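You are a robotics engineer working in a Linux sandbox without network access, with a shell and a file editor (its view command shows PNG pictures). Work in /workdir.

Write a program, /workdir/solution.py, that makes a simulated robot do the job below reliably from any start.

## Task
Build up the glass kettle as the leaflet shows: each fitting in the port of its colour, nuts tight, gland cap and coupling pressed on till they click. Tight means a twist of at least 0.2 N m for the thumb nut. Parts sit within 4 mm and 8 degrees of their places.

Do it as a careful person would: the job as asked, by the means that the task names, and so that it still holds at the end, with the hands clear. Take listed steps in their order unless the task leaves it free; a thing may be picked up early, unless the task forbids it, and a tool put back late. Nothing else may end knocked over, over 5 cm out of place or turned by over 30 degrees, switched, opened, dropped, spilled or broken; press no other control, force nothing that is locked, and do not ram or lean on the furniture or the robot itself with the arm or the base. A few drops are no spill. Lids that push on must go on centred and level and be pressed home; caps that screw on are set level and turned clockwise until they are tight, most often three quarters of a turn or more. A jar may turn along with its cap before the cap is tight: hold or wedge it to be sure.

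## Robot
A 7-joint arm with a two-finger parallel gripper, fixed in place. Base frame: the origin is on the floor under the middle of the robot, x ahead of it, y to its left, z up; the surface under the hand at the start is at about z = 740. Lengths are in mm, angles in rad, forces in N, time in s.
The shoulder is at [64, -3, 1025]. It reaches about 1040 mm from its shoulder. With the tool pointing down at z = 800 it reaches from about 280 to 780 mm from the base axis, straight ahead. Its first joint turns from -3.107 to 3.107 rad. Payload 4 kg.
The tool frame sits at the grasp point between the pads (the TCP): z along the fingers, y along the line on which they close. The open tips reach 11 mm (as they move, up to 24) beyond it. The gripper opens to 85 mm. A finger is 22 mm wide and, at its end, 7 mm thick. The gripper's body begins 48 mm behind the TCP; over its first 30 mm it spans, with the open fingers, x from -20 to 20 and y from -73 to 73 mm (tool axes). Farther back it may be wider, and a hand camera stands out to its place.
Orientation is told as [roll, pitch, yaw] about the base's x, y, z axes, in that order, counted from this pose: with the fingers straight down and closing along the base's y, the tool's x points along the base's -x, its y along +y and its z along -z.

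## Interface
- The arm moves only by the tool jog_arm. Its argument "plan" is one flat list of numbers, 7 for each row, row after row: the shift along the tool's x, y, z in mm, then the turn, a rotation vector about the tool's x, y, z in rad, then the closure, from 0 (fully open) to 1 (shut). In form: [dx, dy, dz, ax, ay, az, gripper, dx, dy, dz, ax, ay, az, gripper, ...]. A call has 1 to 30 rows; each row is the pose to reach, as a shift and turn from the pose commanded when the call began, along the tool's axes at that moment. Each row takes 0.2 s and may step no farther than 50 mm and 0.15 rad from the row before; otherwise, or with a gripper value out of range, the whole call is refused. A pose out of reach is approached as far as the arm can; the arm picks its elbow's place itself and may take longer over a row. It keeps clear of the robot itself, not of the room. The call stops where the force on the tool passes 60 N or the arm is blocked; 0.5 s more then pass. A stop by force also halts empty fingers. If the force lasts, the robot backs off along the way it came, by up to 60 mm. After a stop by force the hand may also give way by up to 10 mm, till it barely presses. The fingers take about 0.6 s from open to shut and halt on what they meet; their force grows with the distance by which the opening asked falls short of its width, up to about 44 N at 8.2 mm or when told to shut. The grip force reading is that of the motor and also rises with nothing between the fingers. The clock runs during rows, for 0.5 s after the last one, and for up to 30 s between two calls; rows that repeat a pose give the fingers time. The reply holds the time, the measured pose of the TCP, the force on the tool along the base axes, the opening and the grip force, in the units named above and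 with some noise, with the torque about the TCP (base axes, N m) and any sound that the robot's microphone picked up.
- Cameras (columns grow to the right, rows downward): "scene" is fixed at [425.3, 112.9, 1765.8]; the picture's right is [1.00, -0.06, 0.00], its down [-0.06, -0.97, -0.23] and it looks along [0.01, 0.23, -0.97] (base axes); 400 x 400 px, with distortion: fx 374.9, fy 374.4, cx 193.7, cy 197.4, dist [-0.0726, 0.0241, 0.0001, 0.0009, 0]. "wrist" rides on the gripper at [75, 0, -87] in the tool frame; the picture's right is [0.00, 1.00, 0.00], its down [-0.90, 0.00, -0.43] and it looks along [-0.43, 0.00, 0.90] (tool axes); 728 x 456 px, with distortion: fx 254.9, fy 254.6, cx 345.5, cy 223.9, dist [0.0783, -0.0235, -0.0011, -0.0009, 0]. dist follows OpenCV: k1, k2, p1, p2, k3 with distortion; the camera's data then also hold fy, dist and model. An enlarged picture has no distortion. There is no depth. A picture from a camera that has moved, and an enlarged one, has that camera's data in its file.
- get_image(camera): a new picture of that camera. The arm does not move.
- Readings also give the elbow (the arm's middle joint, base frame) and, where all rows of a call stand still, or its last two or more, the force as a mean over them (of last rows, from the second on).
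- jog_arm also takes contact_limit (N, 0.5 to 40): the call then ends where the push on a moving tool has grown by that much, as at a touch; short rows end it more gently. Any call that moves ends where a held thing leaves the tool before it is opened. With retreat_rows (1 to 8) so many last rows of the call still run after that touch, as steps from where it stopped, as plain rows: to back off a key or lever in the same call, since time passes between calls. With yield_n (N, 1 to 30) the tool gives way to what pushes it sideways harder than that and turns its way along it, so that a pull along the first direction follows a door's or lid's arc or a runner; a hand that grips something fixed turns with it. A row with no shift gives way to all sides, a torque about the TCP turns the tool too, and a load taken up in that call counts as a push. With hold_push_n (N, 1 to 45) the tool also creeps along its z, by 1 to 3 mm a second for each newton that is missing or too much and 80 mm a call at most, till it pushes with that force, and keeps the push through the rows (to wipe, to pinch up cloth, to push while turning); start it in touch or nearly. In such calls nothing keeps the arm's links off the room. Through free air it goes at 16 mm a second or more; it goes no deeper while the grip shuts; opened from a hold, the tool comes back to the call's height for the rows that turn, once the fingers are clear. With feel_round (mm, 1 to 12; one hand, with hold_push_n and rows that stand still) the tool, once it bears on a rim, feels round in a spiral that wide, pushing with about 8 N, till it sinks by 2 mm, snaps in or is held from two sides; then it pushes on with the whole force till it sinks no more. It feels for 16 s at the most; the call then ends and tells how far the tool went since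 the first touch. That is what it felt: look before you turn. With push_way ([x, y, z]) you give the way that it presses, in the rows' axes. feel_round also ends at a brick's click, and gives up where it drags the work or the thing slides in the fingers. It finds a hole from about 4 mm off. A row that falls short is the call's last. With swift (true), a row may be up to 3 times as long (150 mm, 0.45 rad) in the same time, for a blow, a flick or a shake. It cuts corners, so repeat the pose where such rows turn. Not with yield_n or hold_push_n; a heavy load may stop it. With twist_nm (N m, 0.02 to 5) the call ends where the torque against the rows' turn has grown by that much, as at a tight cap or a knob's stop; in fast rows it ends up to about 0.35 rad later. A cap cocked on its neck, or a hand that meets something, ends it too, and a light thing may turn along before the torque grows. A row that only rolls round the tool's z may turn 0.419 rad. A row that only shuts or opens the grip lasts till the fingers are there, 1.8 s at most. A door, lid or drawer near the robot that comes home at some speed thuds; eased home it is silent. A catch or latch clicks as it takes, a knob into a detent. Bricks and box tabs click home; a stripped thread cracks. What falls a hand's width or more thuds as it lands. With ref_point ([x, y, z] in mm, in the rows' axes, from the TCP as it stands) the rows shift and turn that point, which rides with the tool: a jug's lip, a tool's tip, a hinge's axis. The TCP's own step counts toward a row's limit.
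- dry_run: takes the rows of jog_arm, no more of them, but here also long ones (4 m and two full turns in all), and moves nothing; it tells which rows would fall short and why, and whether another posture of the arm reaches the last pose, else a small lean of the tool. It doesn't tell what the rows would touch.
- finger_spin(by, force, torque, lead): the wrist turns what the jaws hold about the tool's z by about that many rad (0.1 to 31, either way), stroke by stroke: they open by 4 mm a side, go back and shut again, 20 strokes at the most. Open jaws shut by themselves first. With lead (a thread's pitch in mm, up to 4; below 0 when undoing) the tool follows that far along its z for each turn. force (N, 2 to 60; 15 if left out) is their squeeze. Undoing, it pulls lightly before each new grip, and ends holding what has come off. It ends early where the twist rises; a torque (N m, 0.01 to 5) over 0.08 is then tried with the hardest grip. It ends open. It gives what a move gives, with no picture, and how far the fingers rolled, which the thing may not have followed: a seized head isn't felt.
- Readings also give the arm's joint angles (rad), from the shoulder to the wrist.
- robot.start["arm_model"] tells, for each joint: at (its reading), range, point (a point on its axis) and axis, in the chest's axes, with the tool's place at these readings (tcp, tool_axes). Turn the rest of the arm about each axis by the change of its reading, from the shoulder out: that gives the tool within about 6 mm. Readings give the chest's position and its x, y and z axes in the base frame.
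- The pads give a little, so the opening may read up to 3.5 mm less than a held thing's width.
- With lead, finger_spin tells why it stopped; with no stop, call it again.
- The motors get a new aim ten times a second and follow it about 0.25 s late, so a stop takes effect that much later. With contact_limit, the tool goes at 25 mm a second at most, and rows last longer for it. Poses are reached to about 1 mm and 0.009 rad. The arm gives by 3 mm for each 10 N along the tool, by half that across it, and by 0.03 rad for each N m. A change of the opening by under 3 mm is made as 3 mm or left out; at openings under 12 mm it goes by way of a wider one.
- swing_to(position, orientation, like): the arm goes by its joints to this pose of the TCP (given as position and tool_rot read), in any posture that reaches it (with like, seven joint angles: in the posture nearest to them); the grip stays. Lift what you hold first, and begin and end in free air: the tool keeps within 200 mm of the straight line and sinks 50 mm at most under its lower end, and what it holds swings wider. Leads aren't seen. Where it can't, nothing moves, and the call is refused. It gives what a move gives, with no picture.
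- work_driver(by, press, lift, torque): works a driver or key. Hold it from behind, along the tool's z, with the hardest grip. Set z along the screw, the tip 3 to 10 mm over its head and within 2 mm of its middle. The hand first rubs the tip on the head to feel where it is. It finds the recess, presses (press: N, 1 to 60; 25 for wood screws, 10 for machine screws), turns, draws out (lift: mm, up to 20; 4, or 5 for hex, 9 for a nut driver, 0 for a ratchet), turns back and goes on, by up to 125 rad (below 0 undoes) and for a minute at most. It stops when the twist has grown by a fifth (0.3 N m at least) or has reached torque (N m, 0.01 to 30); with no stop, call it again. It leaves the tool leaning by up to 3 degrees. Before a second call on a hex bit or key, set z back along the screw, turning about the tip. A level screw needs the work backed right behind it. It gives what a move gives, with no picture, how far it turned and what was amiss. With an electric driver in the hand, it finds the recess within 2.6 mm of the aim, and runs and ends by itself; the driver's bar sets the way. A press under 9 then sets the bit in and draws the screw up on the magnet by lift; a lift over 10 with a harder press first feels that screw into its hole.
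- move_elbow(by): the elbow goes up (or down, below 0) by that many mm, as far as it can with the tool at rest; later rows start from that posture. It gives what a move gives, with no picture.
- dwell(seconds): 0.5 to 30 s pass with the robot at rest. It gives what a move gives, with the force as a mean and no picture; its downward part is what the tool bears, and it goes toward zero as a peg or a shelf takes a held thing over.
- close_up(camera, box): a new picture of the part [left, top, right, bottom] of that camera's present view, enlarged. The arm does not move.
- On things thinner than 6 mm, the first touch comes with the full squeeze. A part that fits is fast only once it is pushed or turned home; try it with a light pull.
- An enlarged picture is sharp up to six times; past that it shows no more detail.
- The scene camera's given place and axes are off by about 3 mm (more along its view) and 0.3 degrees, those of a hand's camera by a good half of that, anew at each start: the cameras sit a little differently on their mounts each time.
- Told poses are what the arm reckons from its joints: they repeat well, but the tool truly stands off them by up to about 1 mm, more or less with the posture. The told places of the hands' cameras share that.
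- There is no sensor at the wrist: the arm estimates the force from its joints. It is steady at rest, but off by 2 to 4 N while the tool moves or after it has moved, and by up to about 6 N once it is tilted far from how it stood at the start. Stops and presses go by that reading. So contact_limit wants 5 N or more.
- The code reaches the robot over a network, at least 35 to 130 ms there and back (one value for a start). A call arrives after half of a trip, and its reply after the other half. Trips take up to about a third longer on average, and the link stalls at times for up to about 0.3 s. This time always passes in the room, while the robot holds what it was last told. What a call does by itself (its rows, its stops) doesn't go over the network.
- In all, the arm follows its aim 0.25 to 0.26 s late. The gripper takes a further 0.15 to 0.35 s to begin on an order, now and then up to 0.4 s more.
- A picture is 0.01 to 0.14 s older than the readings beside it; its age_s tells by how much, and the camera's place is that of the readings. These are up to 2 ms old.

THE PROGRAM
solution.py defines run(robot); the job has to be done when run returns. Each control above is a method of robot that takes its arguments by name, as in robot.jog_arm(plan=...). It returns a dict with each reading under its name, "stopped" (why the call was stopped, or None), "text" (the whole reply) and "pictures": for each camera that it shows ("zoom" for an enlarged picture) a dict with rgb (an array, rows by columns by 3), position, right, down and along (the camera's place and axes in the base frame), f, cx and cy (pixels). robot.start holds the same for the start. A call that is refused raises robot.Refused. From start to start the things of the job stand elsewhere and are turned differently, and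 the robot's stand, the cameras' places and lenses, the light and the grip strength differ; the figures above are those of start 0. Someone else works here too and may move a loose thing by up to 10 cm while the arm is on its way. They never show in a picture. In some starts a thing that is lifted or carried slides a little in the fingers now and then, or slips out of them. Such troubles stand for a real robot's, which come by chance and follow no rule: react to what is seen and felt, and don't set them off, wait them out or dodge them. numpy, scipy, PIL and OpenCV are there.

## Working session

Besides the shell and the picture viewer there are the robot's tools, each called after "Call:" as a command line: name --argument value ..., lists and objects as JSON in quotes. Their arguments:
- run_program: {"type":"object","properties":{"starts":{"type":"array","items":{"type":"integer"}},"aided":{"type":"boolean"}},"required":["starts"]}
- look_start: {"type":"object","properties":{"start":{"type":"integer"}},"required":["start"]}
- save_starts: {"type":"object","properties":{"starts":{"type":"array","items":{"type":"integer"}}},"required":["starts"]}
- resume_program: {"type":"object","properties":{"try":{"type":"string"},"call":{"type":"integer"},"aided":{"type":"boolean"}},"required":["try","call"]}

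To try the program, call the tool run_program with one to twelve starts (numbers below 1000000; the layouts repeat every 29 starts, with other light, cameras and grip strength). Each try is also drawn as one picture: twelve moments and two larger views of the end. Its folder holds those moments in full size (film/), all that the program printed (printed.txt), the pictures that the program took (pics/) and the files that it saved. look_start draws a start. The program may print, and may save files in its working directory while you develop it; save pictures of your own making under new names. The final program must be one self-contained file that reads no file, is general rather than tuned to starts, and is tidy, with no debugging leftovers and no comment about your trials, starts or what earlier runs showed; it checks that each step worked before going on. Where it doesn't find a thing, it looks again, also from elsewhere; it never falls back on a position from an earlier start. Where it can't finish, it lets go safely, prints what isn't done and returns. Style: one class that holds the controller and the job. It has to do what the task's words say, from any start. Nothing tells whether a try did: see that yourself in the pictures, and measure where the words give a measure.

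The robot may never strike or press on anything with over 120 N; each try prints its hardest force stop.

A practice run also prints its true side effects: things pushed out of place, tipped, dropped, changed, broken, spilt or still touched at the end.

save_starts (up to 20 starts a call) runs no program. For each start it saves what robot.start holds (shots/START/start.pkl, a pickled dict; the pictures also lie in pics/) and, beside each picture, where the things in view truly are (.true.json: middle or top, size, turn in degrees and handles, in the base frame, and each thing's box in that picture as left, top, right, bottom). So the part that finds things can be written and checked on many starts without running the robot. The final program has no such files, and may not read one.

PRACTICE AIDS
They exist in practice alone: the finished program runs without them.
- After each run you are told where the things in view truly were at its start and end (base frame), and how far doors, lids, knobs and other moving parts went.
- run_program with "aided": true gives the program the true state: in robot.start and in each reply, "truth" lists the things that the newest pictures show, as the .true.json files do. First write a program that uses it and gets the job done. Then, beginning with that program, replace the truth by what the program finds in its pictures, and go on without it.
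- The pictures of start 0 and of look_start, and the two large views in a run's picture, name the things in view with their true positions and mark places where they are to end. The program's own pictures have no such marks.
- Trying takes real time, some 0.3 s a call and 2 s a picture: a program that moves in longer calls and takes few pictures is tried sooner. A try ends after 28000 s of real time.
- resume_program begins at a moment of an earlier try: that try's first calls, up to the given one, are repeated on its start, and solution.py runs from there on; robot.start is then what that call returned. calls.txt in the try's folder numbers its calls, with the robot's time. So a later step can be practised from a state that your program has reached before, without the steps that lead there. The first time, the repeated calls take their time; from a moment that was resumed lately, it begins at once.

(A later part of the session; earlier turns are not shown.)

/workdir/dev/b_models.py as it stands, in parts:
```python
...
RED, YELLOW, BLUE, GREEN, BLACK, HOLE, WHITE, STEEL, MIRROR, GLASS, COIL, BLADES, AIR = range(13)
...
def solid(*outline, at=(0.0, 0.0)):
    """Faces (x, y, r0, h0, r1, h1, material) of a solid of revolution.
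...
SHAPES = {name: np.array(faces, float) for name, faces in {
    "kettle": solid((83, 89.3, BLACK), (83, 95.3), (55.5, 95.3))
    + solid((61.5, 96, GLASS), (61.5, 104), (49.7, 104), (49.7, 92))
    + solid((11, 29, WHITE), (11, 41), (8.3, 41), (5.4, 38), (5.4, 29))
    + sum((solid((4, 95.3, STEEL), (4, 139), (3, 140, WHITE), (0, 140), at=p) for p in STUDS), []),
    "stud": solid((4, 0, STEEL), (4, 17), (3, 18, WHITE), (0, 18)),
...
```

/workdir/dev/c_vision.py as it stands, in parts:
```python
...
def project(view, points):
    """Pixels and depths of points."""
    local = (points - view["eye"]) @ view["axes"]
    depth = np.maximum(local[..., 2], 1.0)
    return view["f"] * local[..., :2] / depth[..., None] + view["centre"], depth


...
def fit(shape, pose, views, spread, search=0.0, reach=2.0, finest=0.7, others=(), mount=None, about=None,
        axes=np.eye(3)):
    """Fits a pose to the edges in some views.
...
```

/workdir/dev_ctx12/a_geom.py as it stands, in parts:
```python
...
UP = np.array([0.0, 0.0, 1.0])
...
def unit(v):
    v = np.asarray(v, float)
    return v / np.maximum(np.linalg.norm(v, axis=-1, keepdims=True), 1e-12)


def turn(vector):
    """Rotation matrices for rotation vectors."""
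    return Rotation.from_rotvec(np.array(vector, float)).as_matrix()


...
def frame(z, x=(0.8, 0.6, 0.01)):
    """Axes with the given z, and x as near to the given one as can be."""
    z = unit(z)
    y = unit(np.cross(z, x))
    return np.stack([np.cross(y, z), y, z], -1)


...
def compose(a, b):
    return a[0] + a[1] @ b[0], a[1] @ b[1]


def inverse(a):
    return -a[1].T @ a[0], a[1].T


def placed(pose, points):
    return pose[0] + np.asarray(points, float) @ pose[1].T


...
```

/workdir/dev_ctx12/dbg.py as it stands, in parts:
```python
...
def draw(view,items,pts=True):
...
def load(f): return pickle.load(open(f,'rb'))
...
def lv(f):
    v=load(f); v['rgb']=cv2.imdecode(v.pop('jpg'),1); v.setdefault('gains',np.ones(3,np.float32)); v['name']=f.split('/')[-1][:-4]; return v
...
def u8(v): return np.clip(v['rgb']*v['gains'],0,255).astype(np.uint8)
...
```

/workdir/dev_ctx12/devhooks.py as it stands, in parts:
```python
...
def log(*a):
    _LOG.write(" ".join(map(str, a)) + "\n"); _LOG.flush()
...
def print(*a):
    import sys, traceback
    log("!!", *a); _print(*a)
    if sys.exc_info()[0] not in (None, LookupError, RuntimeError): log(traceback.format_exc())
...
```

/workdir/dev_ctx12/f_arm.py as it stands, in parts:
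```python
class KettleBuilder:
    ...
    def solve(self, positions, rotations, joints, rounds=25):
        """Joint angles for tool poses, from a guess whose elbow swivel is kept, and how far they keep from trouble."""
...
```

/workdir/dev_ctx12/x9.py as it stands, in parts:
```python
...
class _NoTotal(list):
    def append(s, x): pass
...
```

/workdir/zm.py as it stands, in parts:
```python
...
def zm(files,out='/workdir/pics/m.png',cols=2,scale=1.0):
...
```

View /workdir/pics/m.png

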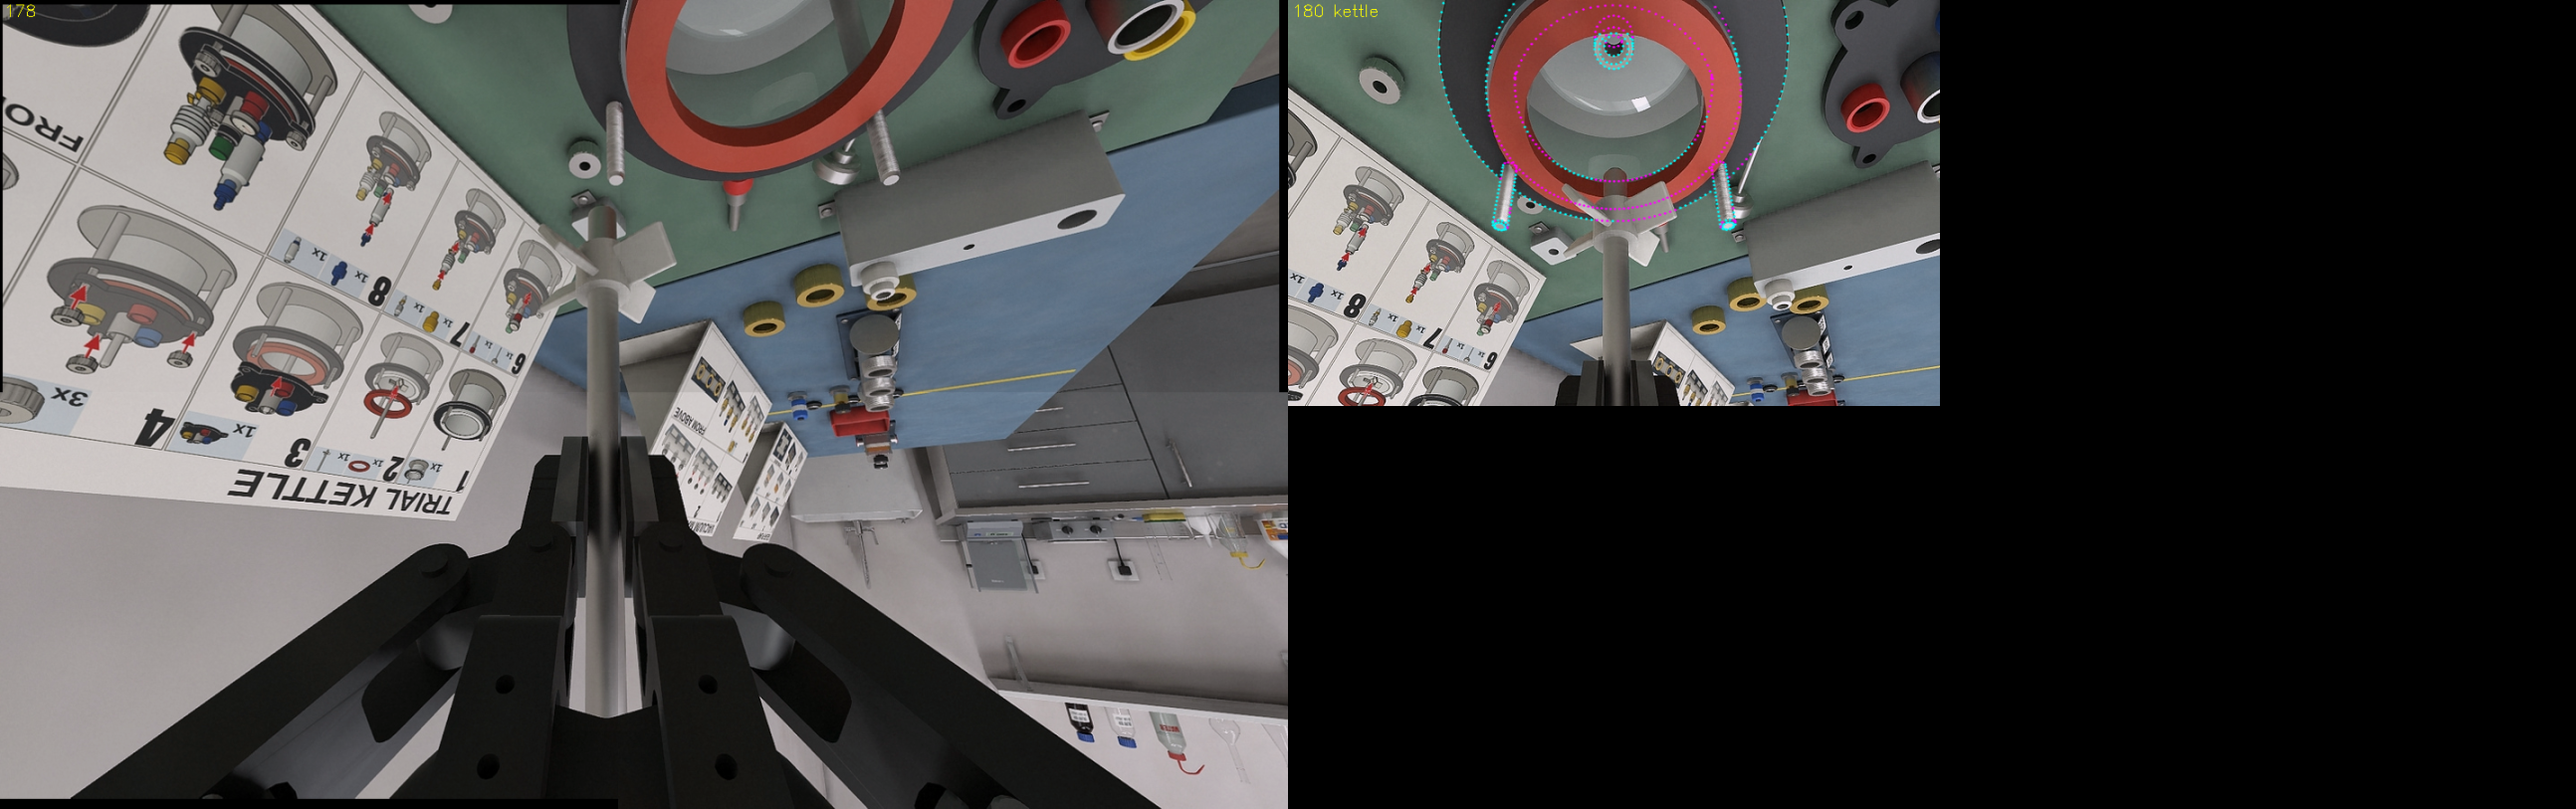

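```bash
cd /workdir && cat dev/t38.py; grep -h "^HELD.*stirrer" runs/03[2-9]_*/log.txt runs/040*/log.txt | awk '{$1="";print}' | sed -E 's/cpu.*//' | wc -l;  for f in runs/03[2-9]_* runs/040*; do grep -E "^HELD.*stirrer|^INSERT stirrer|^CHECK stirrer|^PLAN stirrer cost" $f/log.txt | sed -E 's/cpu.*//;s/PLAN stirrer cost [0-9.]+ on \[[^]]*\] (lean [0-9]+).*/\1/;s/stirrer//;s/support//;s/ +/ /g;s/INSERT/I/;s/CHECK/C/;s/HELD/H/' | tr '\n' ' ' | cut -c1-200 | sed "s|^|${f#runs/} |"; echo; done | grep -v '^$' | awk '{print}' | grep -E "H " | cut -c1-175
```

```text
# supports of the prior and of the best slid pose in logged held pictures: RUNGLOB shapes
exec(open('/workdir/dev/dbg.py').read())
src=''.join(open(f).read() for f in sorted(glob.glob('/workdir/dev/[a-h]_*.py')))
src=src.replace('        doubtful = shape in ("stirrer", "pocket")','        self.prior=(best,support); self.all=[]\n        doubtful = shape in ("stirrer", "pocket")').replace('            if slid_support > support:','            self.all.append((slid_support,slid))\n            if slid_support > support:')
exec(src)
import re
A=lambda s:np.array([float(x) for x in s.split()])
for f in sorted(glob.glob(f'/workdir/runs/{sys.argv[1]}/log.txt')):
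    run=f[:-8]
    for l in open(f):
        m=re.match(r'HELD (\d+) (\w+)( \d)? \[(.*?)\] \[(.*?)\] support (\S+)',l)
        if m and m[2] in sys.argv[2:]:
            n=int(m[1]); shape,pose,_=load(f'{run}/fit{n:03d}_{m[2]}.pkl'); v=lv(f'{run}/v{n:03d}.pkl')
            h=compose(inverse(v['tool']),pose); R0=turn(np.radians(A(m[5]))).T@h[1]
            g=placed(inverse(h),UP*16+A(m[4])); was=(UP*16-R0@g,R0)
            k=KettleBuilder.__new__(KettleBuilder); k.tool=v['tool']; k.width=v['width']; k.held={'name':shape,'pose':was}; k.picture=lambda *a,**kw:v
            k.measure_held()
            def d(P):
                p=compose(inverse(k.tool),P); return '%s %5.1f foot %s'%((placed(p,g)-UP*16).round(1),np.degrees(turn_of(p[1]@R0.T))[1],(p[0]-was[0]).round(1))
            b=max(k.all,key=lambda e:e[0])
            print(run[-12:],n,'toolz %.1f'%k.tool[1][2,2],'prior %.2f'%k.prior[1],d(k.prior[0]),'| best %.2f'%b[0],d(b[1]),flush=True)
60
032_start145 lean 60 H 165 [1. 0.51 0.66] [-0.02 -1.56 0.03] 0.75  I True [ 0.61 -0.22 -1.43] C 1.28 
032_start146 lean 75 H 161 [ 0.98 -0.28 1.97] [ 0. -1.68 -0.01] 0.72  I True [-0.65 0.33 -1.2 ] C 1.07 
032_start147 lean 30 H 210 [ 1.55 -0.25 0.78] [ 0. -8. -0.] 0.51  I True [0.78 0.11 2.63] C 0.98 
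032_start148 lean 90 H 181 [ 2.18 0.54 -1.13] [-0. -7.49 0.01] 0.61  I True [ 0.09 -0.09 -1.01] C 1.0 
032_start149 lean 45 H 153 [0.24 0.78 0.09] [-0.06 0.14 0.06] 0.50  I True [ 0.35 0.14 -0.44] C 0.67 
032_start150 lean 45 lean 60 H 173 [0.95 0.43 0.33] [-0.03 0.24 0.06] 0.53  I True [ 0.51 0.32 -0.53] C 0.76 
032_start151 lean 60 H 201 [6.32 0.52 6.08] [-0. -7.44 0. ] 0.75  I True [ 1.03 -0.31 -0.68] C 0.36 
032_start152 lean 60 lean 60 H 206 [ 0.68 -0.19 0.42] [ 0. -1.83 -0.01] 0.61  I True [-0.13 -0.63 1.05] C 0.42 
035_start153 lean 75 H 170 [ 1.53 -0.67 1.03] [ 0.02 -0.93 -0.07] 0.59  I True [-0.52 -0.23 3.75] C 0.47 
035_start154 lean 60 H 189 [2. 0.28 0.11] [ 0. -2.28 -0.01] 0.65  I True [ 0.48 0.5 -1.29] C 0.7 
035_start156 lean 75 H 160 [-0.83 -0.26 0.99] [ 0.01 -1.58 -0.03] 0.60  I True [ 0.01 -0.18 -0.46] C 1.2 
035_start163 lean 75 H 190 [ 1.42 -0.08 0.21] [ 0.01 -2.57 -0.02] 0.56  I True [ 0.44 0.3 -0.86] C 0.97 
035_start164 lean 45 H 161 [ 1.36 -0.2 0.87] [ 0.03 0.04 -0.03] 0.61  I True [ 0.51 0.02 -0.61] C 0.71 
035_start165 lean 75 H 169 [-1.25 0.52 0.69] [ 0. -1.35 -0.01] 0.63  I True [ 0.69 -1.27 -0.51] C 0.88 
035_start177 lean 90 lean 90 H 182 [-1.73 0.17 -1.75] [-0. 3.39 -0.01] 0.65  I True [-0.16 -0.19 1.52] C 1.01 
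035_start180 lean 90 lean 60 H 163 [0.87 0.26 0.5 ] [-0.02 -0.68 0.03] 0.69  I True [ 0.05 -0.24 4.19] C 0.7 
036_start183 lean 60 H 187 [1.18 0.29 0.74] [-0.02 -1.17 0.03] 0.70  H 194 [-0.31 -0.04 -0.19] [ 0.01 -0.17 -0.01] 0.67  I True [-0.24 0.99 -0.65] C 0.32 
036_start184 lean 75 H 167 [-0.93 0.63 -0.61] [ 0.01 -2.17 -0.03] 0.57  H 174 [-0.6 -0.45 -0.4 ] [-0.01 -0.21 0.03] 0.55  I True [ 0.19 -0.53 0.81] C 1.81 
036_start185 lean 75 H 157 [ 1.9 -0.34 -1.15] [ 0.03 -3.23 -0.09] 0.56  H 164 [-0.28 -0.01 -0.15] [ 0.01 -0.51 -0.03] 0.66  I True [ 0.21 0.24 -0.14] C 0.93 
036_start186 lean 60 H 162 [1.38 0.18 0.84] [ 0.01 -0.81 -0.02] 0.67  H 170 [0.14 0.38 0.09] [ 0.01 0.08 -0.02] 0.66  I True [-0.33 1.06 4.08] C 0.85 
036_start188 lean 75 H 159 [-2.21 -0.49 -1.37] [-0.01 -0.01 0.05] 0.59  H 166 [4.11 0.64 1.71] [-0.01 -5.92 0.02] 0.66  I True [-0.04 -0.93 3.61] C 1.25 
036_start194 lean 75 H 167 [-5.14 -0.16 1.5 ] [-0.02 7.04 0.08] 0.61  H 174 [4.92 0.24 0.31] [-0.02 -8.88 0.08] 0.58  I True [-0.1 0.26 -0.87] C 1.34 
036_start195 lean 45 H 153 [ 1.08 -0.77 0.68] [ 0.03 0.12 -0.02] 0.67  I True [-0.28 0.43 -0.7 ] C 0.89 
036_start196 lean 90 H 177 [0.12 0.41 0.08] [-0. 0.69 -0. ] 0.76  H 185 [ 2.93 -0.26 0.65] [ 0. -2.02 -0.07] 0.61  I True [-0.22 -0.38 4.01] C 0.99 
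039_start187 lean 90 H 166 [ 0.53 0.76 -0.84] [0. 1.59 0.05] 0.68  H 173 [-0.26 -0.53 1.07] [-0. -2.04 -0. ] 0.61  I True [ 0.77 1.19 -2.21] C -0.21 
039_start189 lean 60 H 162 [ 2.14 0.48 -0.24] [-0.05 -3.61 0.08] 0.65  H 170 [-0.19 -0.09 1.05] [-0.02 0.05 0.03] 0.68  I True [ 0.86 0.12 -0.67] C 0.83 
039_start190 lean 45 H 155 [ 0.23 -0.2 1.39] [ 0.03 -0.71 -0.03] 0.64  I True [-0.17 0.14 -0.04] C 0.53 
039_start191 lean 75 H 181 [0.01 0.5 0.31] [-0. -1.12 0.01] 0.60  H 189 [ 1.56 -0.56 -2.2 ] [-0. -6.42 0.02] 0.60  I True [ 0.63 0.03 -0.2 ] C 0.77 
039_start206 lean 90 lean 90 H 175 [-0.11 -0.31 -2.29] [-0. 6.46 -0.02] 0.59  H 183 [ 2.99 0.23 -1.7 ] [ 0. -6.84 0.02] 0.60  I True [-0.15 0.63 -0.26] C 0.68 
039_start209 lean 90 lean 60 lean 60 H 200 [ 2.47 -0.57 -0.41] [-0.03 -3.6 0.05] 0.66  H 208 [-2.2 1.28 -1.38] [-0.05 0.83 0.07] 0.74  I True [0.79 0.67 0.49] C 1.04 
039_start213 lean 75 H 166 [-0.22 -0.09 2.43] [ 0.01 -2.54 -0.02] 0.55  H 173 [-0.8 0.06 -0.48] [-0.02 0.28 0.05] 0.56  I True [-0.2 0.73 3.97] C 1.16 
039_start225 lean 90 H 180 [ 0.77 -0.04 -1.65] [-0. 0.68 -0.08] 0.72  H 188 [0.15 0.58 0.89] [-0. -5.19 0.01] 0.62  I True [-0.02 -0.04 -0.29] C 0.66 
040_start197 lean 90 lean 75 H 190 [ 2.26 -0.35 -0.13] [-0. -4.18 0.01] 0.58  H 197 [-0.59 0.56 -0.34] [-0.02 0.27 0.05] 0.59  I True [ 0.32 -0.54 2.85] C 0.66 
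040_start198 lean 60 lean 45 H 153 [-2.32 0.91 -1.48] [-0.06 -9. 0.04] 0.49  C 0.08 
040_start199 lean 45 H 158 [0.34 0.56 0.22] [ 0.01 -0.06 -0.01] 0.62  I True [0.29 0.51 0.3 ] C 0.77 
040_start200 lean 90 lean 45 H 178 [ 2.9 -0.35 5.78] [ 0.03 -6.53 -0.02] 0.63  I True [-0.56 -4.64 -4.93] C None C None lean 0 C None lean 0 lean 135 lean 135 lean 135 
040_start201 lean 45 H 174 [-1.72 -0.32 -1.16] [ 0.03 -0.4 -0.03] 0.55  I True [ 0.66 -2.31 2.51] C 1.06 
040_start202 lean 90 H 168 [-0.21 -0.02 -3.21] [0. 2.77 0.09] 0.72  H 175 [-0.86 0.47 2.57] [ 0. -3.31 0.01] 0.57  I True [0.47 0.1 0.38] C 0.9 
040_start203 lean 60 H 161 [1.8 0.55 4.53] [-0.04 -2.12 0.05] 0.58  H 169 [-0.24 -0.1 -1.68] [-0.03 -0.32 0.05] 0.75  I True [ 0.16 0.58 -1.96] C 0.79 
040_start204 lean 90 lean 60 H 157 [ 2.85 0.07 -0.62] [ 0.04 -3.01 -0.07] 0.71  H 165 [-0.43 0.15 -0.27] [ 0.01 0.04 -0.01] 0.71  I True [ 1.09 -0.13 -0.86] C 1.22 
040_start242 lean 75 H 166 [ 0.07 -0.14 1.76] [-0. -2.35 0.02] 0.58  H 173 [-0.5 -0.18 0.27] [-0.01 0.5 0.05] 0.65  I True [ 0.2 -0.14 2.59] C 0.88 
```

```bash
cd /workdir && export OMP_NUM_THREADS=1; for r in 040_start200 040_start198 032_start147 032_start151 040_start199 040_start201 032_start149 035_start164 036_start195 039_start190; do python3 dev/t38.py $r stirrer & done; wait; cat > dev/t45.py <<'EOF'
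exec(open('/workdir/dev/dbg.py').read())
ims=[]
for run,n in (('040_start200',178),('040_start198',153),('032_start147',210),('040_start199',158)):
    shape,pose,_=load(f'runs/{run}/fit{n:03d}_stirrer.pkl'); v=lv(f'runs/{run}/v{n:03d}.pkl')
    px=project(v,placed(pose,30*UP))[0].astype(int); im=draw(v,[(shape,pose)]); ims.append(cv2.resize(im[max(px[1]-110,0):px[1]+210,px[0]-100:px[0]+100],(400,640),interpolation=cv2.INTER_CUBIC))
zm(ims,cols=4,out='pics/m.png')
EOF
python3 dev/t45.py;  awk '/HELD 153/{f=1} f' runs/040_start198/log.txt | grep -v " pic " | head -16 | cut -c1-170 | sed -E 's/ +/ /g'
```

```text
032_start147 210 toolz -0.9 prior 0.23 [-0.1 -0.1 -0. ]  -0.0 foot [-0.1 -0.1 -0. ] | best 0.54 [ 0.3 -0.3  0.7]  -6.5 foot [-9.7 -0.3  5.8]
035_start164 161 toolz -0.7 prior 0.62 [ 1.4 -0.2  0.9]   0.0 foot [ 1.4 -0.3  0.8] | best 0.62 [ 1.  -0.2  1.2]   0.5 foot [ 1.7 -0.3  0.5]
040_start201 174 toolz -0.7 prior 0.54 [-1.7 -0.3 -1.2]  -0.4 foot [-2.2 -0.4 -0.7] | best 0.56 [ 1.1 -0.3  1.5]  -6.0 foot [-6.7 -0.3  7.9]
040_start199 158 toolz -0.7 prior 0.62 [0.3 0.6 0.2]  -0.1 foot [0.3 0.5 0.3] | best 0.65 [1.9 0.6 3. ]  -3.6 foot [-2.7  0.6  6.9]
040_start200 178 toolz -0.7 prior 0.56 [ 0.2 -0.6  0.1]  -0.1 foot [ 0.  -0.6  0.2] | best 0.61 [ 2.9 -0.4  5.6]  -6.5 foot [-5.5 -0.4 12.6]
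036_start195 153 toolz -0.7 prior 0.68 [ 1.1 -0.8  0.7]   0.1 foot [ 1.2 -0.8  0.6] | best 0.69 [ 3.2 -0.8  2.4]  -3.6 foot [-1.5 -0.8  6.4]
039_start190 155 toolz -0.7 prior 0.59 [ 0.1 -0.2  0.1]  -0.1 foot [ 0.  -0.3  0.2] | best 0.63 [ 0.9 -0.2  1.3]  -1.9 foot [-1.4 -0.3  3.4]
040_start198 153 toolz -0.7 prior 0.16 [-0.3  0.4 -0.1]  -0.0 foot [-0.3  0.5 -0.1] | best 0.48 [-2.3  0.9 -1.4]  -9.0 foot [-18.1   1.1  10.5]
032_start151 201 toolz -0.5 prior 0.42 [-1.5  0.3 -0.9]  -0.6 foot [-2.   0.3 -0.1] | best 0.72 [6.3 0.5 6. ]  -7.3 foot [-0.9  0.5 16.2]
032_start149 153 toolz -0.7 prior 0.50 [0.2 0.8 0.1]   0.1 foot [ 0.5  1.  -0.1] | best 0.50 [1.5 0.8 1.6]  -1.1 foot [-0.4  1.   3.3]
HELD 153 stirrer [-2.32 0.91 -1.48] [-0.06 -9. 0.04] support 0.49 cpu 4.1 was 
 #154 t226 r566 jog_a 5 p [555.5, 356.3, 1020.3] [0.0, -0.63, 1.821] f [1.4, 1.8, 0.4] tz 0.14 w 9.7 45.3 q3 0.0 
MEASURE 155 kettle d [-0.12 0.08 -0.15] tilt 0.0 rel [-0.14 -0.03 -0.15] tiltabs 0.1 support 0.68 
 #156 t227 r568 jog_a 1 p [556.5, 356.3, 1003.5] [-0.002, -0.63, 1.83] f [0.5, 1.8, 0.1] tz 0.02 w 9.7 46.2 q3 0.0 
 #157 t228 r569 jog_a 4 {'contact_limit': 7.0} p [556.4, 357.2, 993.9] [0.001, -0.62, 1.827] f [0.3, 3.0, 0.4] tz 0.01 w 9.7 45.6 q3 0.0 
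 #158 t230 r571 jog_a 4 {'contact_limit': 7.0} p [556.1, 356.8, 985.6] [0.0, -0.628, 1.829] f [-0.4, 1.8, 0.7] tz -0.07 w 9.7 45.8 q3 0.0 
 #159 t232 r572 jog_a 5 {'contact_limit': 7.0} p [555.9, 356.7, 975.5] [-0.002, -0.627, 1.82] f [-0.1, 2.4, 0.5] tz 0.07 w 9.7 46.0 q3 0.0 
 #160 t235 r576 jog_a 14 {'contact_limit': 7.0} p [557.0, 356.1, 921.8] [-0.003, -0.625, 1.831] f [0.4, 2.3, 1.5] tz -0.06 w 9.7 45.9 q3 0.0 stopped in row 14: TOUCH 
 #161 t236 r578 jog_a 3 {'contact_limit': 7.0} p [556.6, 356.4, 921.7] [-0.002, -0.625, 1.831] f [-0.3, 2.0, 2.1] tz 0.01 w 9.2 45.5 q3 0.0 stopped in row 3: TOUCH 
 #162 t237 r580 jog_a 2 p [555.8, 360.2, 926.3] [-0.004, -0.627, 1.831] f [0.1, 1.6, 0.0] tz -0.01 w 9.2 45.2 q3 0.0 
 #163 t238 r582 jog_a 4 {'contact_limit': 7.0} p [555.8, 360.4, 921.5] [-0.009, -0.632, 1.832] f [-0.3, 2.7, 2.1] tz 0.01 w 9.2 45.5 q3 0.0 stopped in row 3: TOUCH 
 #164 t240 r584 jog_a 3 {'contact_limit': 7.0} p [555.9, 360.4, 921.5] [-0.002, -0.63, 1.829] f [0.4, 2.5, 2.1] tz -0.06 w 9.2 45.9 q3 0.0 stopped in row 3: TOUCH 
 #165 t241 r586 jog_a 2 p [557.9, 352.5, 925.4] [0.005, -0.63, 1.824] f [0.5, 2.6, 1.5] tz 0.1 w 9.2 45.5 q3 0.0 
 #166 t242 r588 jog_a 4 {'contact_limit': 7.0} p [557.8, 352.3, 907.5] [-0.003, -0.627, 1.829] f [-0.5, 1.2, 1.6] tz -0.08 w 9.2 45.7 q3 -0.0 
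 #167 t244 r590 jog_a 5 {'contact_limit': 7.0} p [558.4, 352.7, 906.6] [-0.005, -0.625, 1.831] f [0.1, 1.6, 1.8] tz -0.09 w 9.2 46.1 q3 0.0 stopped in row 4: TOUCH 
 #168 t245 r593 jog_a 5 {'hold_push_n': 16.0, 'push_way': [0.5850972729404623, 0.00405479870248221, 0.8109529824873432]} p [559.3, 351.3, 900.5] [-0.003, -0.627, 1.829] 
```

View /workdir/pics/m.png

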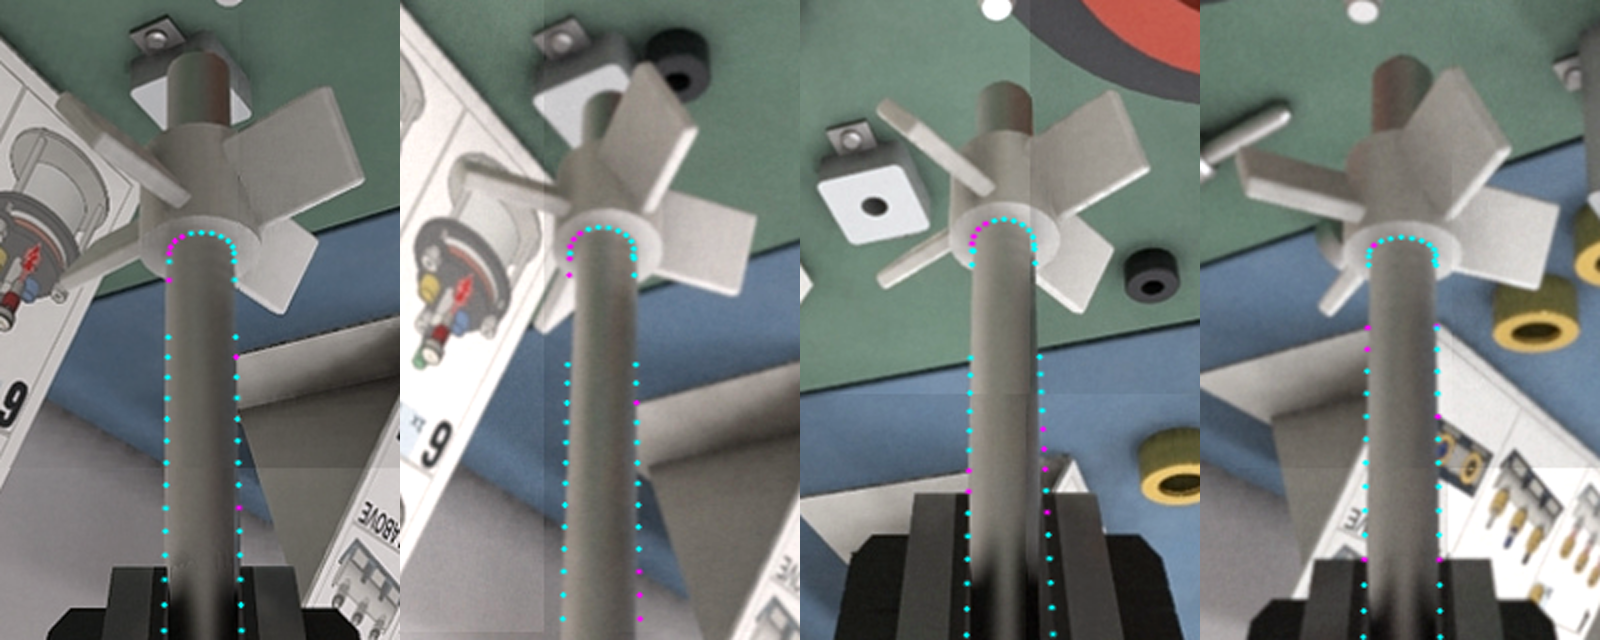

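```bash
cd /workdir && cat > dev/t46.py <<'EOF'
# support along the swing of a held stirrer, with and without the foot
exec(open('/workdir/dev/dbg.py').read())
import re
SHAPES['spindle']=np.array(solid((0,0,STEEL),(3.5,0),(5,1.5),(5,18,WHITE),(9,18),(9,36),(5,36,STEEL),(5,174),(2.5,180),(0,180)),float)
A=lambda s:np.array([float(x) for x in s.split()])
ims=[]
for run in sys.argv[1:]:
    run='runs/'+run
    l=[l for l in open(run+'/log.txt') if re.match(r'HELD \d+ stirrer',l)][0]
    m=re.match(r'HELD (\d+) (\w+)( \d)? \[(.*?)\] \[(.*?)\] support (\S+)',l)
    n=int(m[1]); shape,pose,_=load(f'{run}/fit{n:03d}_{m[2]}.pkl'); v=lv(f'{run}/v{n:03d}.pkl')
    h=compose(inverse(v['tool']),pose); R0=turn(np.radians(A(m[5]))).T@h[1]
    g=placed(inverse(h),UP*16+A(m[4])); was=compose(v['tool'],(UP*16-R0@g,R0))
    hub=placed(pose,36*UP); sight=unit(hub-v['eye']); closing=v['tool'][1][:,1]; pads=placed(v['tool'],UP*16)
    for sh in ('stirrer','spindle'):
        out=[]
        for deg in range(-12,9,2):
            ax=turn(np.radians(deg)*closing)@was[1]
            # hub stays on its line of sight, shaft passes the pads' point as before
            p0=placed(was,[0,0,placed(inverse(was),pads)[2]]); M=np.c_[sight,ax[:,2],closing]; t=np.linalg.solve(M,p0-hub); H=hub+t[0]*sight
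            P=(H-36*ax[:,2],ax)
            for r,f in ((1.,.6),(.6,.4)): P,s=fit(sh,P,[v],[.3,.5,.03,.0005,.001,.001],0,r,f,about=36*UP,axes=frame(sight,closing))
            out.append((s,deg,P,t[1]))
        b=max(out,key=lambda e:e[0])
        print(run[-12:],sh,' '.join('%2.0f'%(100*e[0]) for e in out),'best',b[1],'logged',A(m[5])[1],flush=True)
    px=project(v,hub)[0].astype(int); im=draw(v,[('spindle',b[2])]); ims.append(cv2.resize(im[max(px[1]-130,0):px[1]+70,px[0]-80:px[0]+80],(320,400),interpolation=cv2.INTER_CUBIC))
zm(ims[:8],cols=4,out='pics/m.png')
EOF
echo "                     -12 10 -8 -6 -4 -2  0  2  4  6  8"; OMP_NUM_THREADS=1 python3 dev/t46.py 040_start200 040_start198 032_start147 032_start151 040_start199 040_start201 039_start206 036_start194 032_start149 035_start164 036_start195 039_start190 032_start148 040_start197
```

```text
                     -12 10 -8 -6 -4 -2  0  2  4  6  8
040_start200 stirrer 60 55 59 58 57 56 52 53 47 43 42 best -12 logged -6.53
040_start200 spindle 23 23 30 33 30 27 26 25 22 22 17 best -6 logged -6.53
040_start198 stirrer 35 46 48 50 49 48 47 44 42 40 35 best -6 logged -9.0
040_start198 spindle 23 21 24 29 29 28 26 21 16 17 18 best -4 logged -9.0
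032_start147 stirrer 50 51 55 55 49 44 44 41 37 40 40 best -8 logged -8.0
032_start147 spindle 30 35 38 36 30 28 21 21 18 18 17 best -8 logged -8.0
032_start151 stirrer 73 72 74 65 63 59 54 45 45 39 38 best -8 logged -7.44
032_start151 spindle 34 31 35 28 29 27 26 20 20 17 17 best -8 logged -7.44
040_start199 stirrer 53 55 60 59 67 65 64 58 53 46 44 best -4 logged -0.06
040_start199 spindle 21 22 29 32 34 35 30 28 24 21 18 best -2 logged -0.06
040_start201 stirrer 56 55 56 56 54 53 46 39 40 40 31 best -8 logged -0.4
040_start201 spindle 25 31 32 31 28 26 25 22 23 22 18 best -8 logged -0.4
039_start206 stirrer 20 29 31 36 39 32 33 34 32 53 55 best 8 logged 6.46
039_start206 spindle 13 13 17 20 22 18 22 21 23 19 22 best 4 logged 6.46
036_start194 stirrer 28 32 33 34 33 36 35 33 52 65 50 best 6 logged 7.04
036_start194 spindle 11 15 16 17 20 19 18 20 27 26 22 best 4 logged 7.04
032_start149 stirrer 32 32 34 34 40 46 49 45 51 52 52 best 6 logged 0.14
032_start149 spindle 15 17 21 21 27 30 30 26 23 23 22 best -2 logged 0.14
035_start164 stirrer 52 53 48 56 56 60 62 60 58 44 39 best 0 logged 0.04
035_start164 spindle 21 23 22 30 37 36 35 34 32 24 20 best -4 logged 0.04
036_start195 stirrer 42 57 63 65 66 69 69 66 62 57 51 best -2 logged 0.12
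036_start195 spindle 21 22 26 33 37 37 37 35 33 29 20 best -2 logged 0.12
039_start190 stirrer 52 53 56 60 61 62 59 61 53 50 37 best -2 logged -0.71
039_start190 spindle 22 25 33 37 36 33 31 29 25 21 17 best -6 logged -0.71
032_start148 stirrer 52 57 55 55 57 56 56 41 31 37 34 best -4 logged -7.49
032_start148 spindle 28 30 31 30 31 29 26 26 26 20 19 best -4 logged -7.49
040_start197 stirrer 39 37 39 42 59 53 53 51 48 44 28 best -4 logged -4.18
040_start197 spindle 26 26 22 23 28 30 29 28 27 29 28 best -2 logged -4.18
```

View /workdir/pics/m.png

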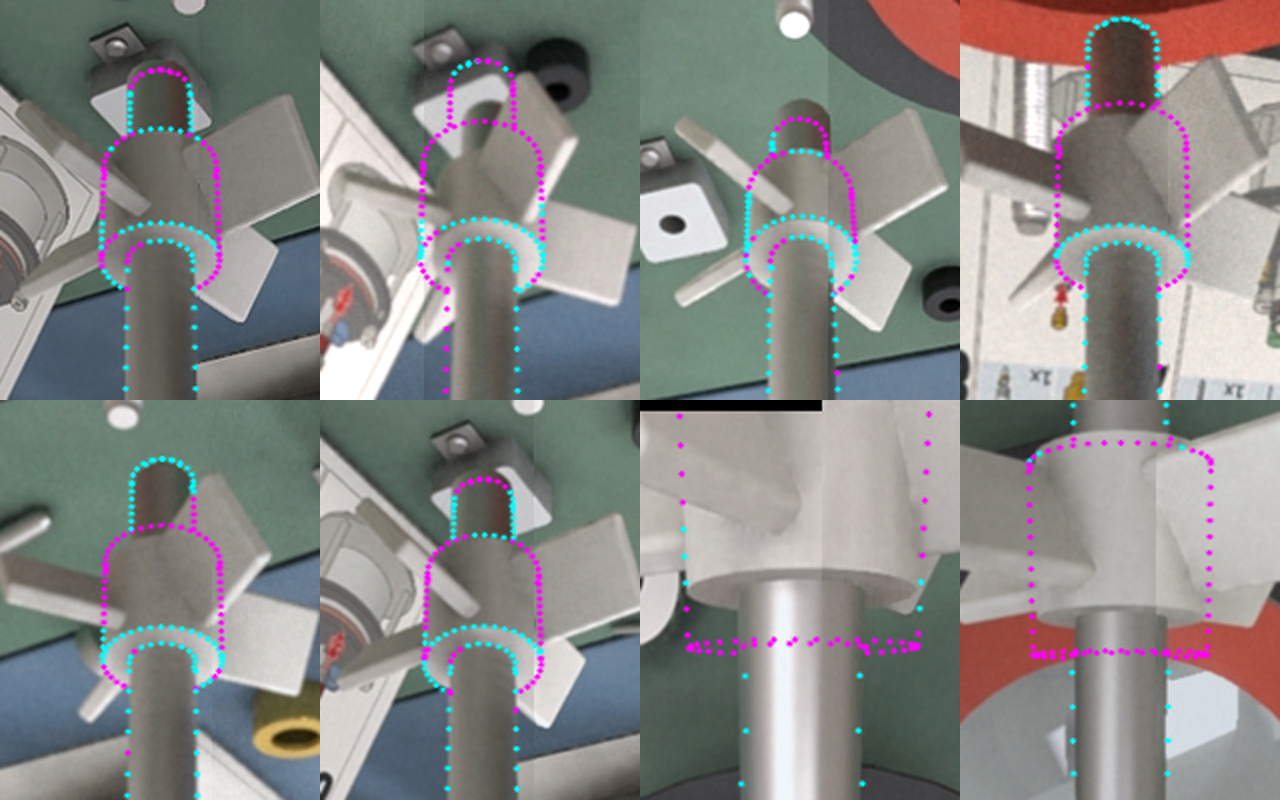

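```bash
cd /workdir && cat > dev/t47.py <<'EOF'
exec(open('/workdir/dev/dbg.py').read())
import re
A=lambda s:np.array([float(x) for x in s.split()])
def case(run):
    run='runs/'+run
    l=[l for l in open(run+'/log.txt') if re.match(r'HELD \d+ stirrer',l)][0]
    m=re.match(r'HELD (\d+) (\w+)( \d)? \[(.*?)\] \[(.*?)\] support (\S+)',l)
    n=int(m[1]); shape,pose,_=load(f'{run}/fit{n:03d}_{m[2]}.pkl'); v=lv(f'{run}/v{n:03d}.pkl')
    h=compose(inverse(v['tool']),pose); R0=turn(np.radians(A(m[5]))).T@h[1]
    g=placed(inverse(h),UP*16+A(m[4])); return v,compose(v['tool'],(UP*16-R0@g,R0)),pose
if __name__=='__main__':
  ims=[]
  for run in sys.argv[1:]:
    v,was,pose=case(run); closing=v['tool'][1][:,1]; sight=unit(placed(was,36*UP)-v['eye'])
    P=was
    for se,r,f in ((2.5,1.5,.8),(0,.8,.4)): P,s=fit('stirrer',P,[v],[.5,1.2,.03,.0005,.001,.001],se,r,f,about=36*UP,axes=frame(sight,closing))
    # unrolled picture: columns across, rows along the axis (far side)
    hs=np.arange(-6,44,.125); xs=np.arange(-13,13,.125)
    pts=placed(P,hs[:,None,None]*UP)+xs[None,:,None]*closing
    im=cv2.remap(u8(v),np.float32(project(v,pts)[0]),None,cv2.INTER_CUBIC)
    toward=unit(placed(inverse(P),v['eye'])*[1,1,0])
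    for r,h,c in ((5,1.5,(255,0,255)),(3.5,0,(255,255,0)),(9,18,(255,0,255)),(9,36,(255,0,255)),(5,36,(255,0,255))):
        for a in np.linspace(-1.57,1.57,9):
            q=placed(P,h*UP+r*turn(UP*a)@toward); d=q-v['eye']; N=np.cross(closing,P[1][:,2]); q=v['eye']+d*((P[0]-v['eye'])@N)/(d@N)
            cv2.circle(im,(int(((q-P[0])@closing+13)*8),int(((q-P[0])@P[1][:,2]+6)*8)),1,c,-1)
    ims.append(im)
  zm(ims,cols=7,out='pics/m.png')
EOF
sed -i 's/hs=np.arange(-6,44,.125)/hs=np.arange(-14,44,.125)/; s/@P\[1\]\[:,2\]+6)/@P[1][:,2]+14)/' dev/t47.py; OMP_NUM_THREADS=1 python3 dev/t47.py 040_start200 040_start199 040_start201 032_start149 035_start164 036_start195 039_start190
```

```text
(no output)
```

View /workdir/pics/m.png

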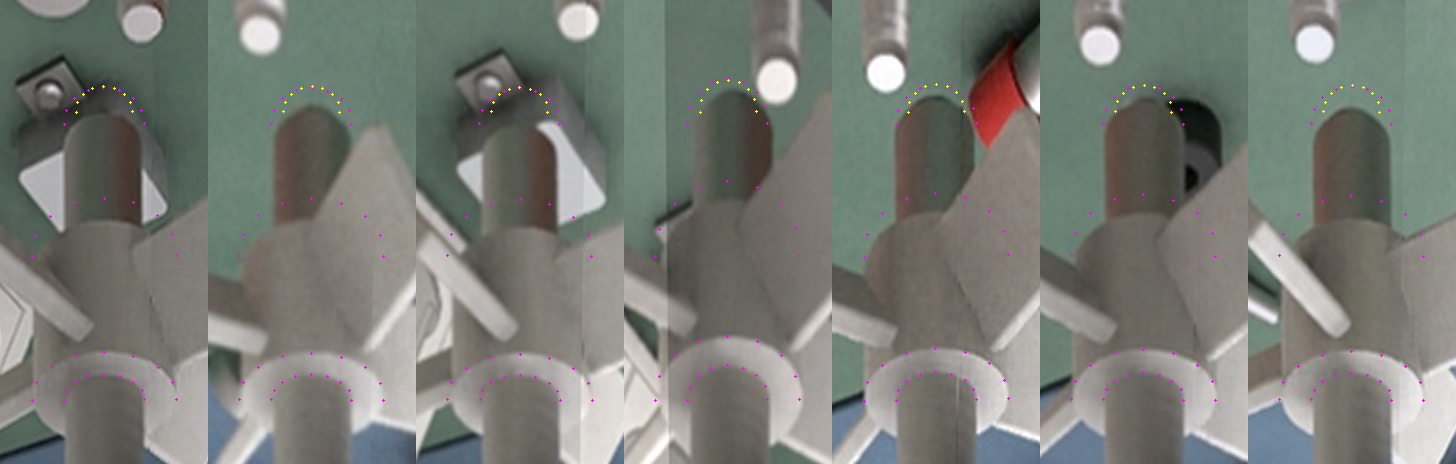

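```bash
cd /workdir && cat > dev/t48.py <<'EOF'
src=open('/workdir/dev/t47.py').read().split("if __name__")[0]; exec(src)
from multiprocessing import Pool
C=[case(r) for r in '040_start200 040_start199 040_start201 032_start149 035_start164 036_start195 039_start190'.split()]
Ps=[]
for v,was,pose in C:
    closing=v['tool'][1][:,1]; sight=unit(placed(was,36*UP)-v['eye']); P=was
    for se,r,f in ((2.5,1.5,.8),(0,.8,.4)): P,s=fit('stirrer',P,[v],[.5,1.2,.03,.0005,.001,.001],se,r,f,about=36*UP,axes=frame(sight,closing))
    Ps.append((v,P,frame(sight,closing)))
def ev(a):
    r0,h0,hb,rh,rs=a
    SHAPES['spindle']=np.array(solid((0,0,STEEL),(r0,0),(rs,h0),(rs,hb,WHITE),(rh,hb),(rh,36),(rs,36,STEEL),(rs,174),(2.5,180),(0,180)),float)
    return np.mean([fit('spindle',P,[v],[.3,.3,.03,.0005,.001,.001],0,.6,.4,about=36*UP,axes=ax)[1] for v,P,ax in Ps])
best=[2.5,4,20.5,9,5]
with Pool(6) as p:
  for it in range(2):
    for k,vals in enumerate(([1,1.5,2,2.5,3,3.5],[2.5,3,4,5,6,7],[19,19.5,20,20.5,21,21.5],[8.6,8.8,9,9.2,9.4],[4.6,4.8,5,5.1,5.2])):
        c=[best[:k]+[x]+best[k+1:] for x in vals]; s=p.map(ev,c); best=c[int(np.argmax(s))]
        if it: print(k,vals,np.round(s,3))
print(best)
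EOF
nproc; OMP_NUM_THREADS=1 python3 dev/t48.py
```

```text
2
0 [1, 1.5, 2, 2.5, 3, 3.5] [0.378 0.378 0.378 0.377 0.371 0.37 ]
1 [2.5, 3, 4, 5, 6, 7] [0.362 0.364 0.378 0.372 0.357 0.358]
2 [19, 19.5, 20, 20.5, 21, 21.5] [0.34  0.355 0.371 0.378 0.361 0.352]
3 [8.6, 8.8, 9, 9.2, 9.4] [0.353 0.378 0.374 0.363 0.336]
4 [4.6, 4.8, 5, 5.1, 5.2] [0.356 0.377 0.378 0.375 0.354]
[1, 4, 20.5, 8.8, 5]
```

```bash
cd /workdir && sed -i "s/^SHAPES\['spindle'\]=.*/SHAPES['spindle']=np.array(solid((0,0,STEEL),(2,0),(5,4),(5,20.4,WHITE),(8.9,20.4),(8.9,36),(5,36,STEEL),(5,174),(2.5,180),(0,180)),float)/; s/for sh in ('stirrer','spindle')/for sh in ('spindle',)/" dev/t46.py; echo "                     -12 10 -8 -6 -4 -2  0  2  4  6  8"; OMP_NUM_THREADS=1 python3 dev/t46.py 040_start200 040_start198 032_start147 032_start151 040_start199 040_start201 039_start206 036_start194 032_start149 035_start164 036_start195 039_start190 032_start148 040_start197 032_start145 032_start146 035_start153 035_start163 036_start183 036_start196 039_start187 040_start202 040_start242
```

```text
                     -12 10 -8 -6 -4 -2  0  2  4  6  8
040_start200 spindle 24 24 26 26 28 35 34 30 26 22 16 best -2 logged -6.53
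040_start198 spindle 25 26 22 30 29 28 26 23 19 18 15 best -6 logged -9.0
032_start147 spindle 31 34 37 34 34 31 33 23 21 18 19 best -8 logged -8.0
032_start151 spindle 30 31 32 36 33 26 24 23 20 19 17 best -6 logged -7.44
040_start199 spindle 20 22 26 29 32 35 39 35 26 21 18 best 0 logged -0.06
040_start201 spindle 25 27 30 29 34 33 27 23 22 21 19 best -4 logged -0.4
039_start206 spindle 12 12 17 20 21 19 21 21 24 21 22 best 4 logged 6.46
036_start194 spindle 12 13 16 15 19 19 19 18 18 22 23 best 8 logged 7.04
032_start149 spindle 15 15 18 18 23 28 33 33 24 23 22 best 2 logged 0.14
035_start164 spindle 20 21 23 24 33 36 41 40 34 26 22 best 0 logged 0.04
036_start195 spindle 21 23 24 27 33 36 45 40 37 30 23 best 0 logged 0.12
039_start190 spindle 22 24 27 32 35 40 40 33 27 22 17 best -2 logged -0.71
032_start148 spindle 26 28 26 32 29 29 27 24 26 21 19 best -6 logged -7.49
040_start197 spindle 20 21 21 25 34 41 43 40 31 31 29 best 0 logged -4.18
032_start145 spindle 19 22 24 30 30 34 40 39 35 23 24 best 0 logged -1.56
032_start146 spindle 19 20 24 28 27 28 31 30 24 22 21 best 0 logged -1.68
035_start153 spindle 16 17 21 22 26 28 30 27 28 21 19 best 0 logged -0.93
035_start163 spindle 15 17 18 22 25 27 28 27 21 16 20 best 0 logged -2.57
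036_start183 spindle 15 17 19 21 22 22 34 38 34 26 20 best 2 logged -1.17
036_start196 spindle 18 21 22 23 27 29 37 32 28 35 23 best 0 logged 0.69
039_start187 spindle 19 17 24 30 34 34 43 39 43 44 47 best 8 logged 1.59
040_start202 spindle 26 27 30 33 37 40 35 33 36 36 42 best 8 logged 2.77
040_start242 spindle 21 20 22 27 38 39 37 37 25 30 32 best -2 logged -2.35
```

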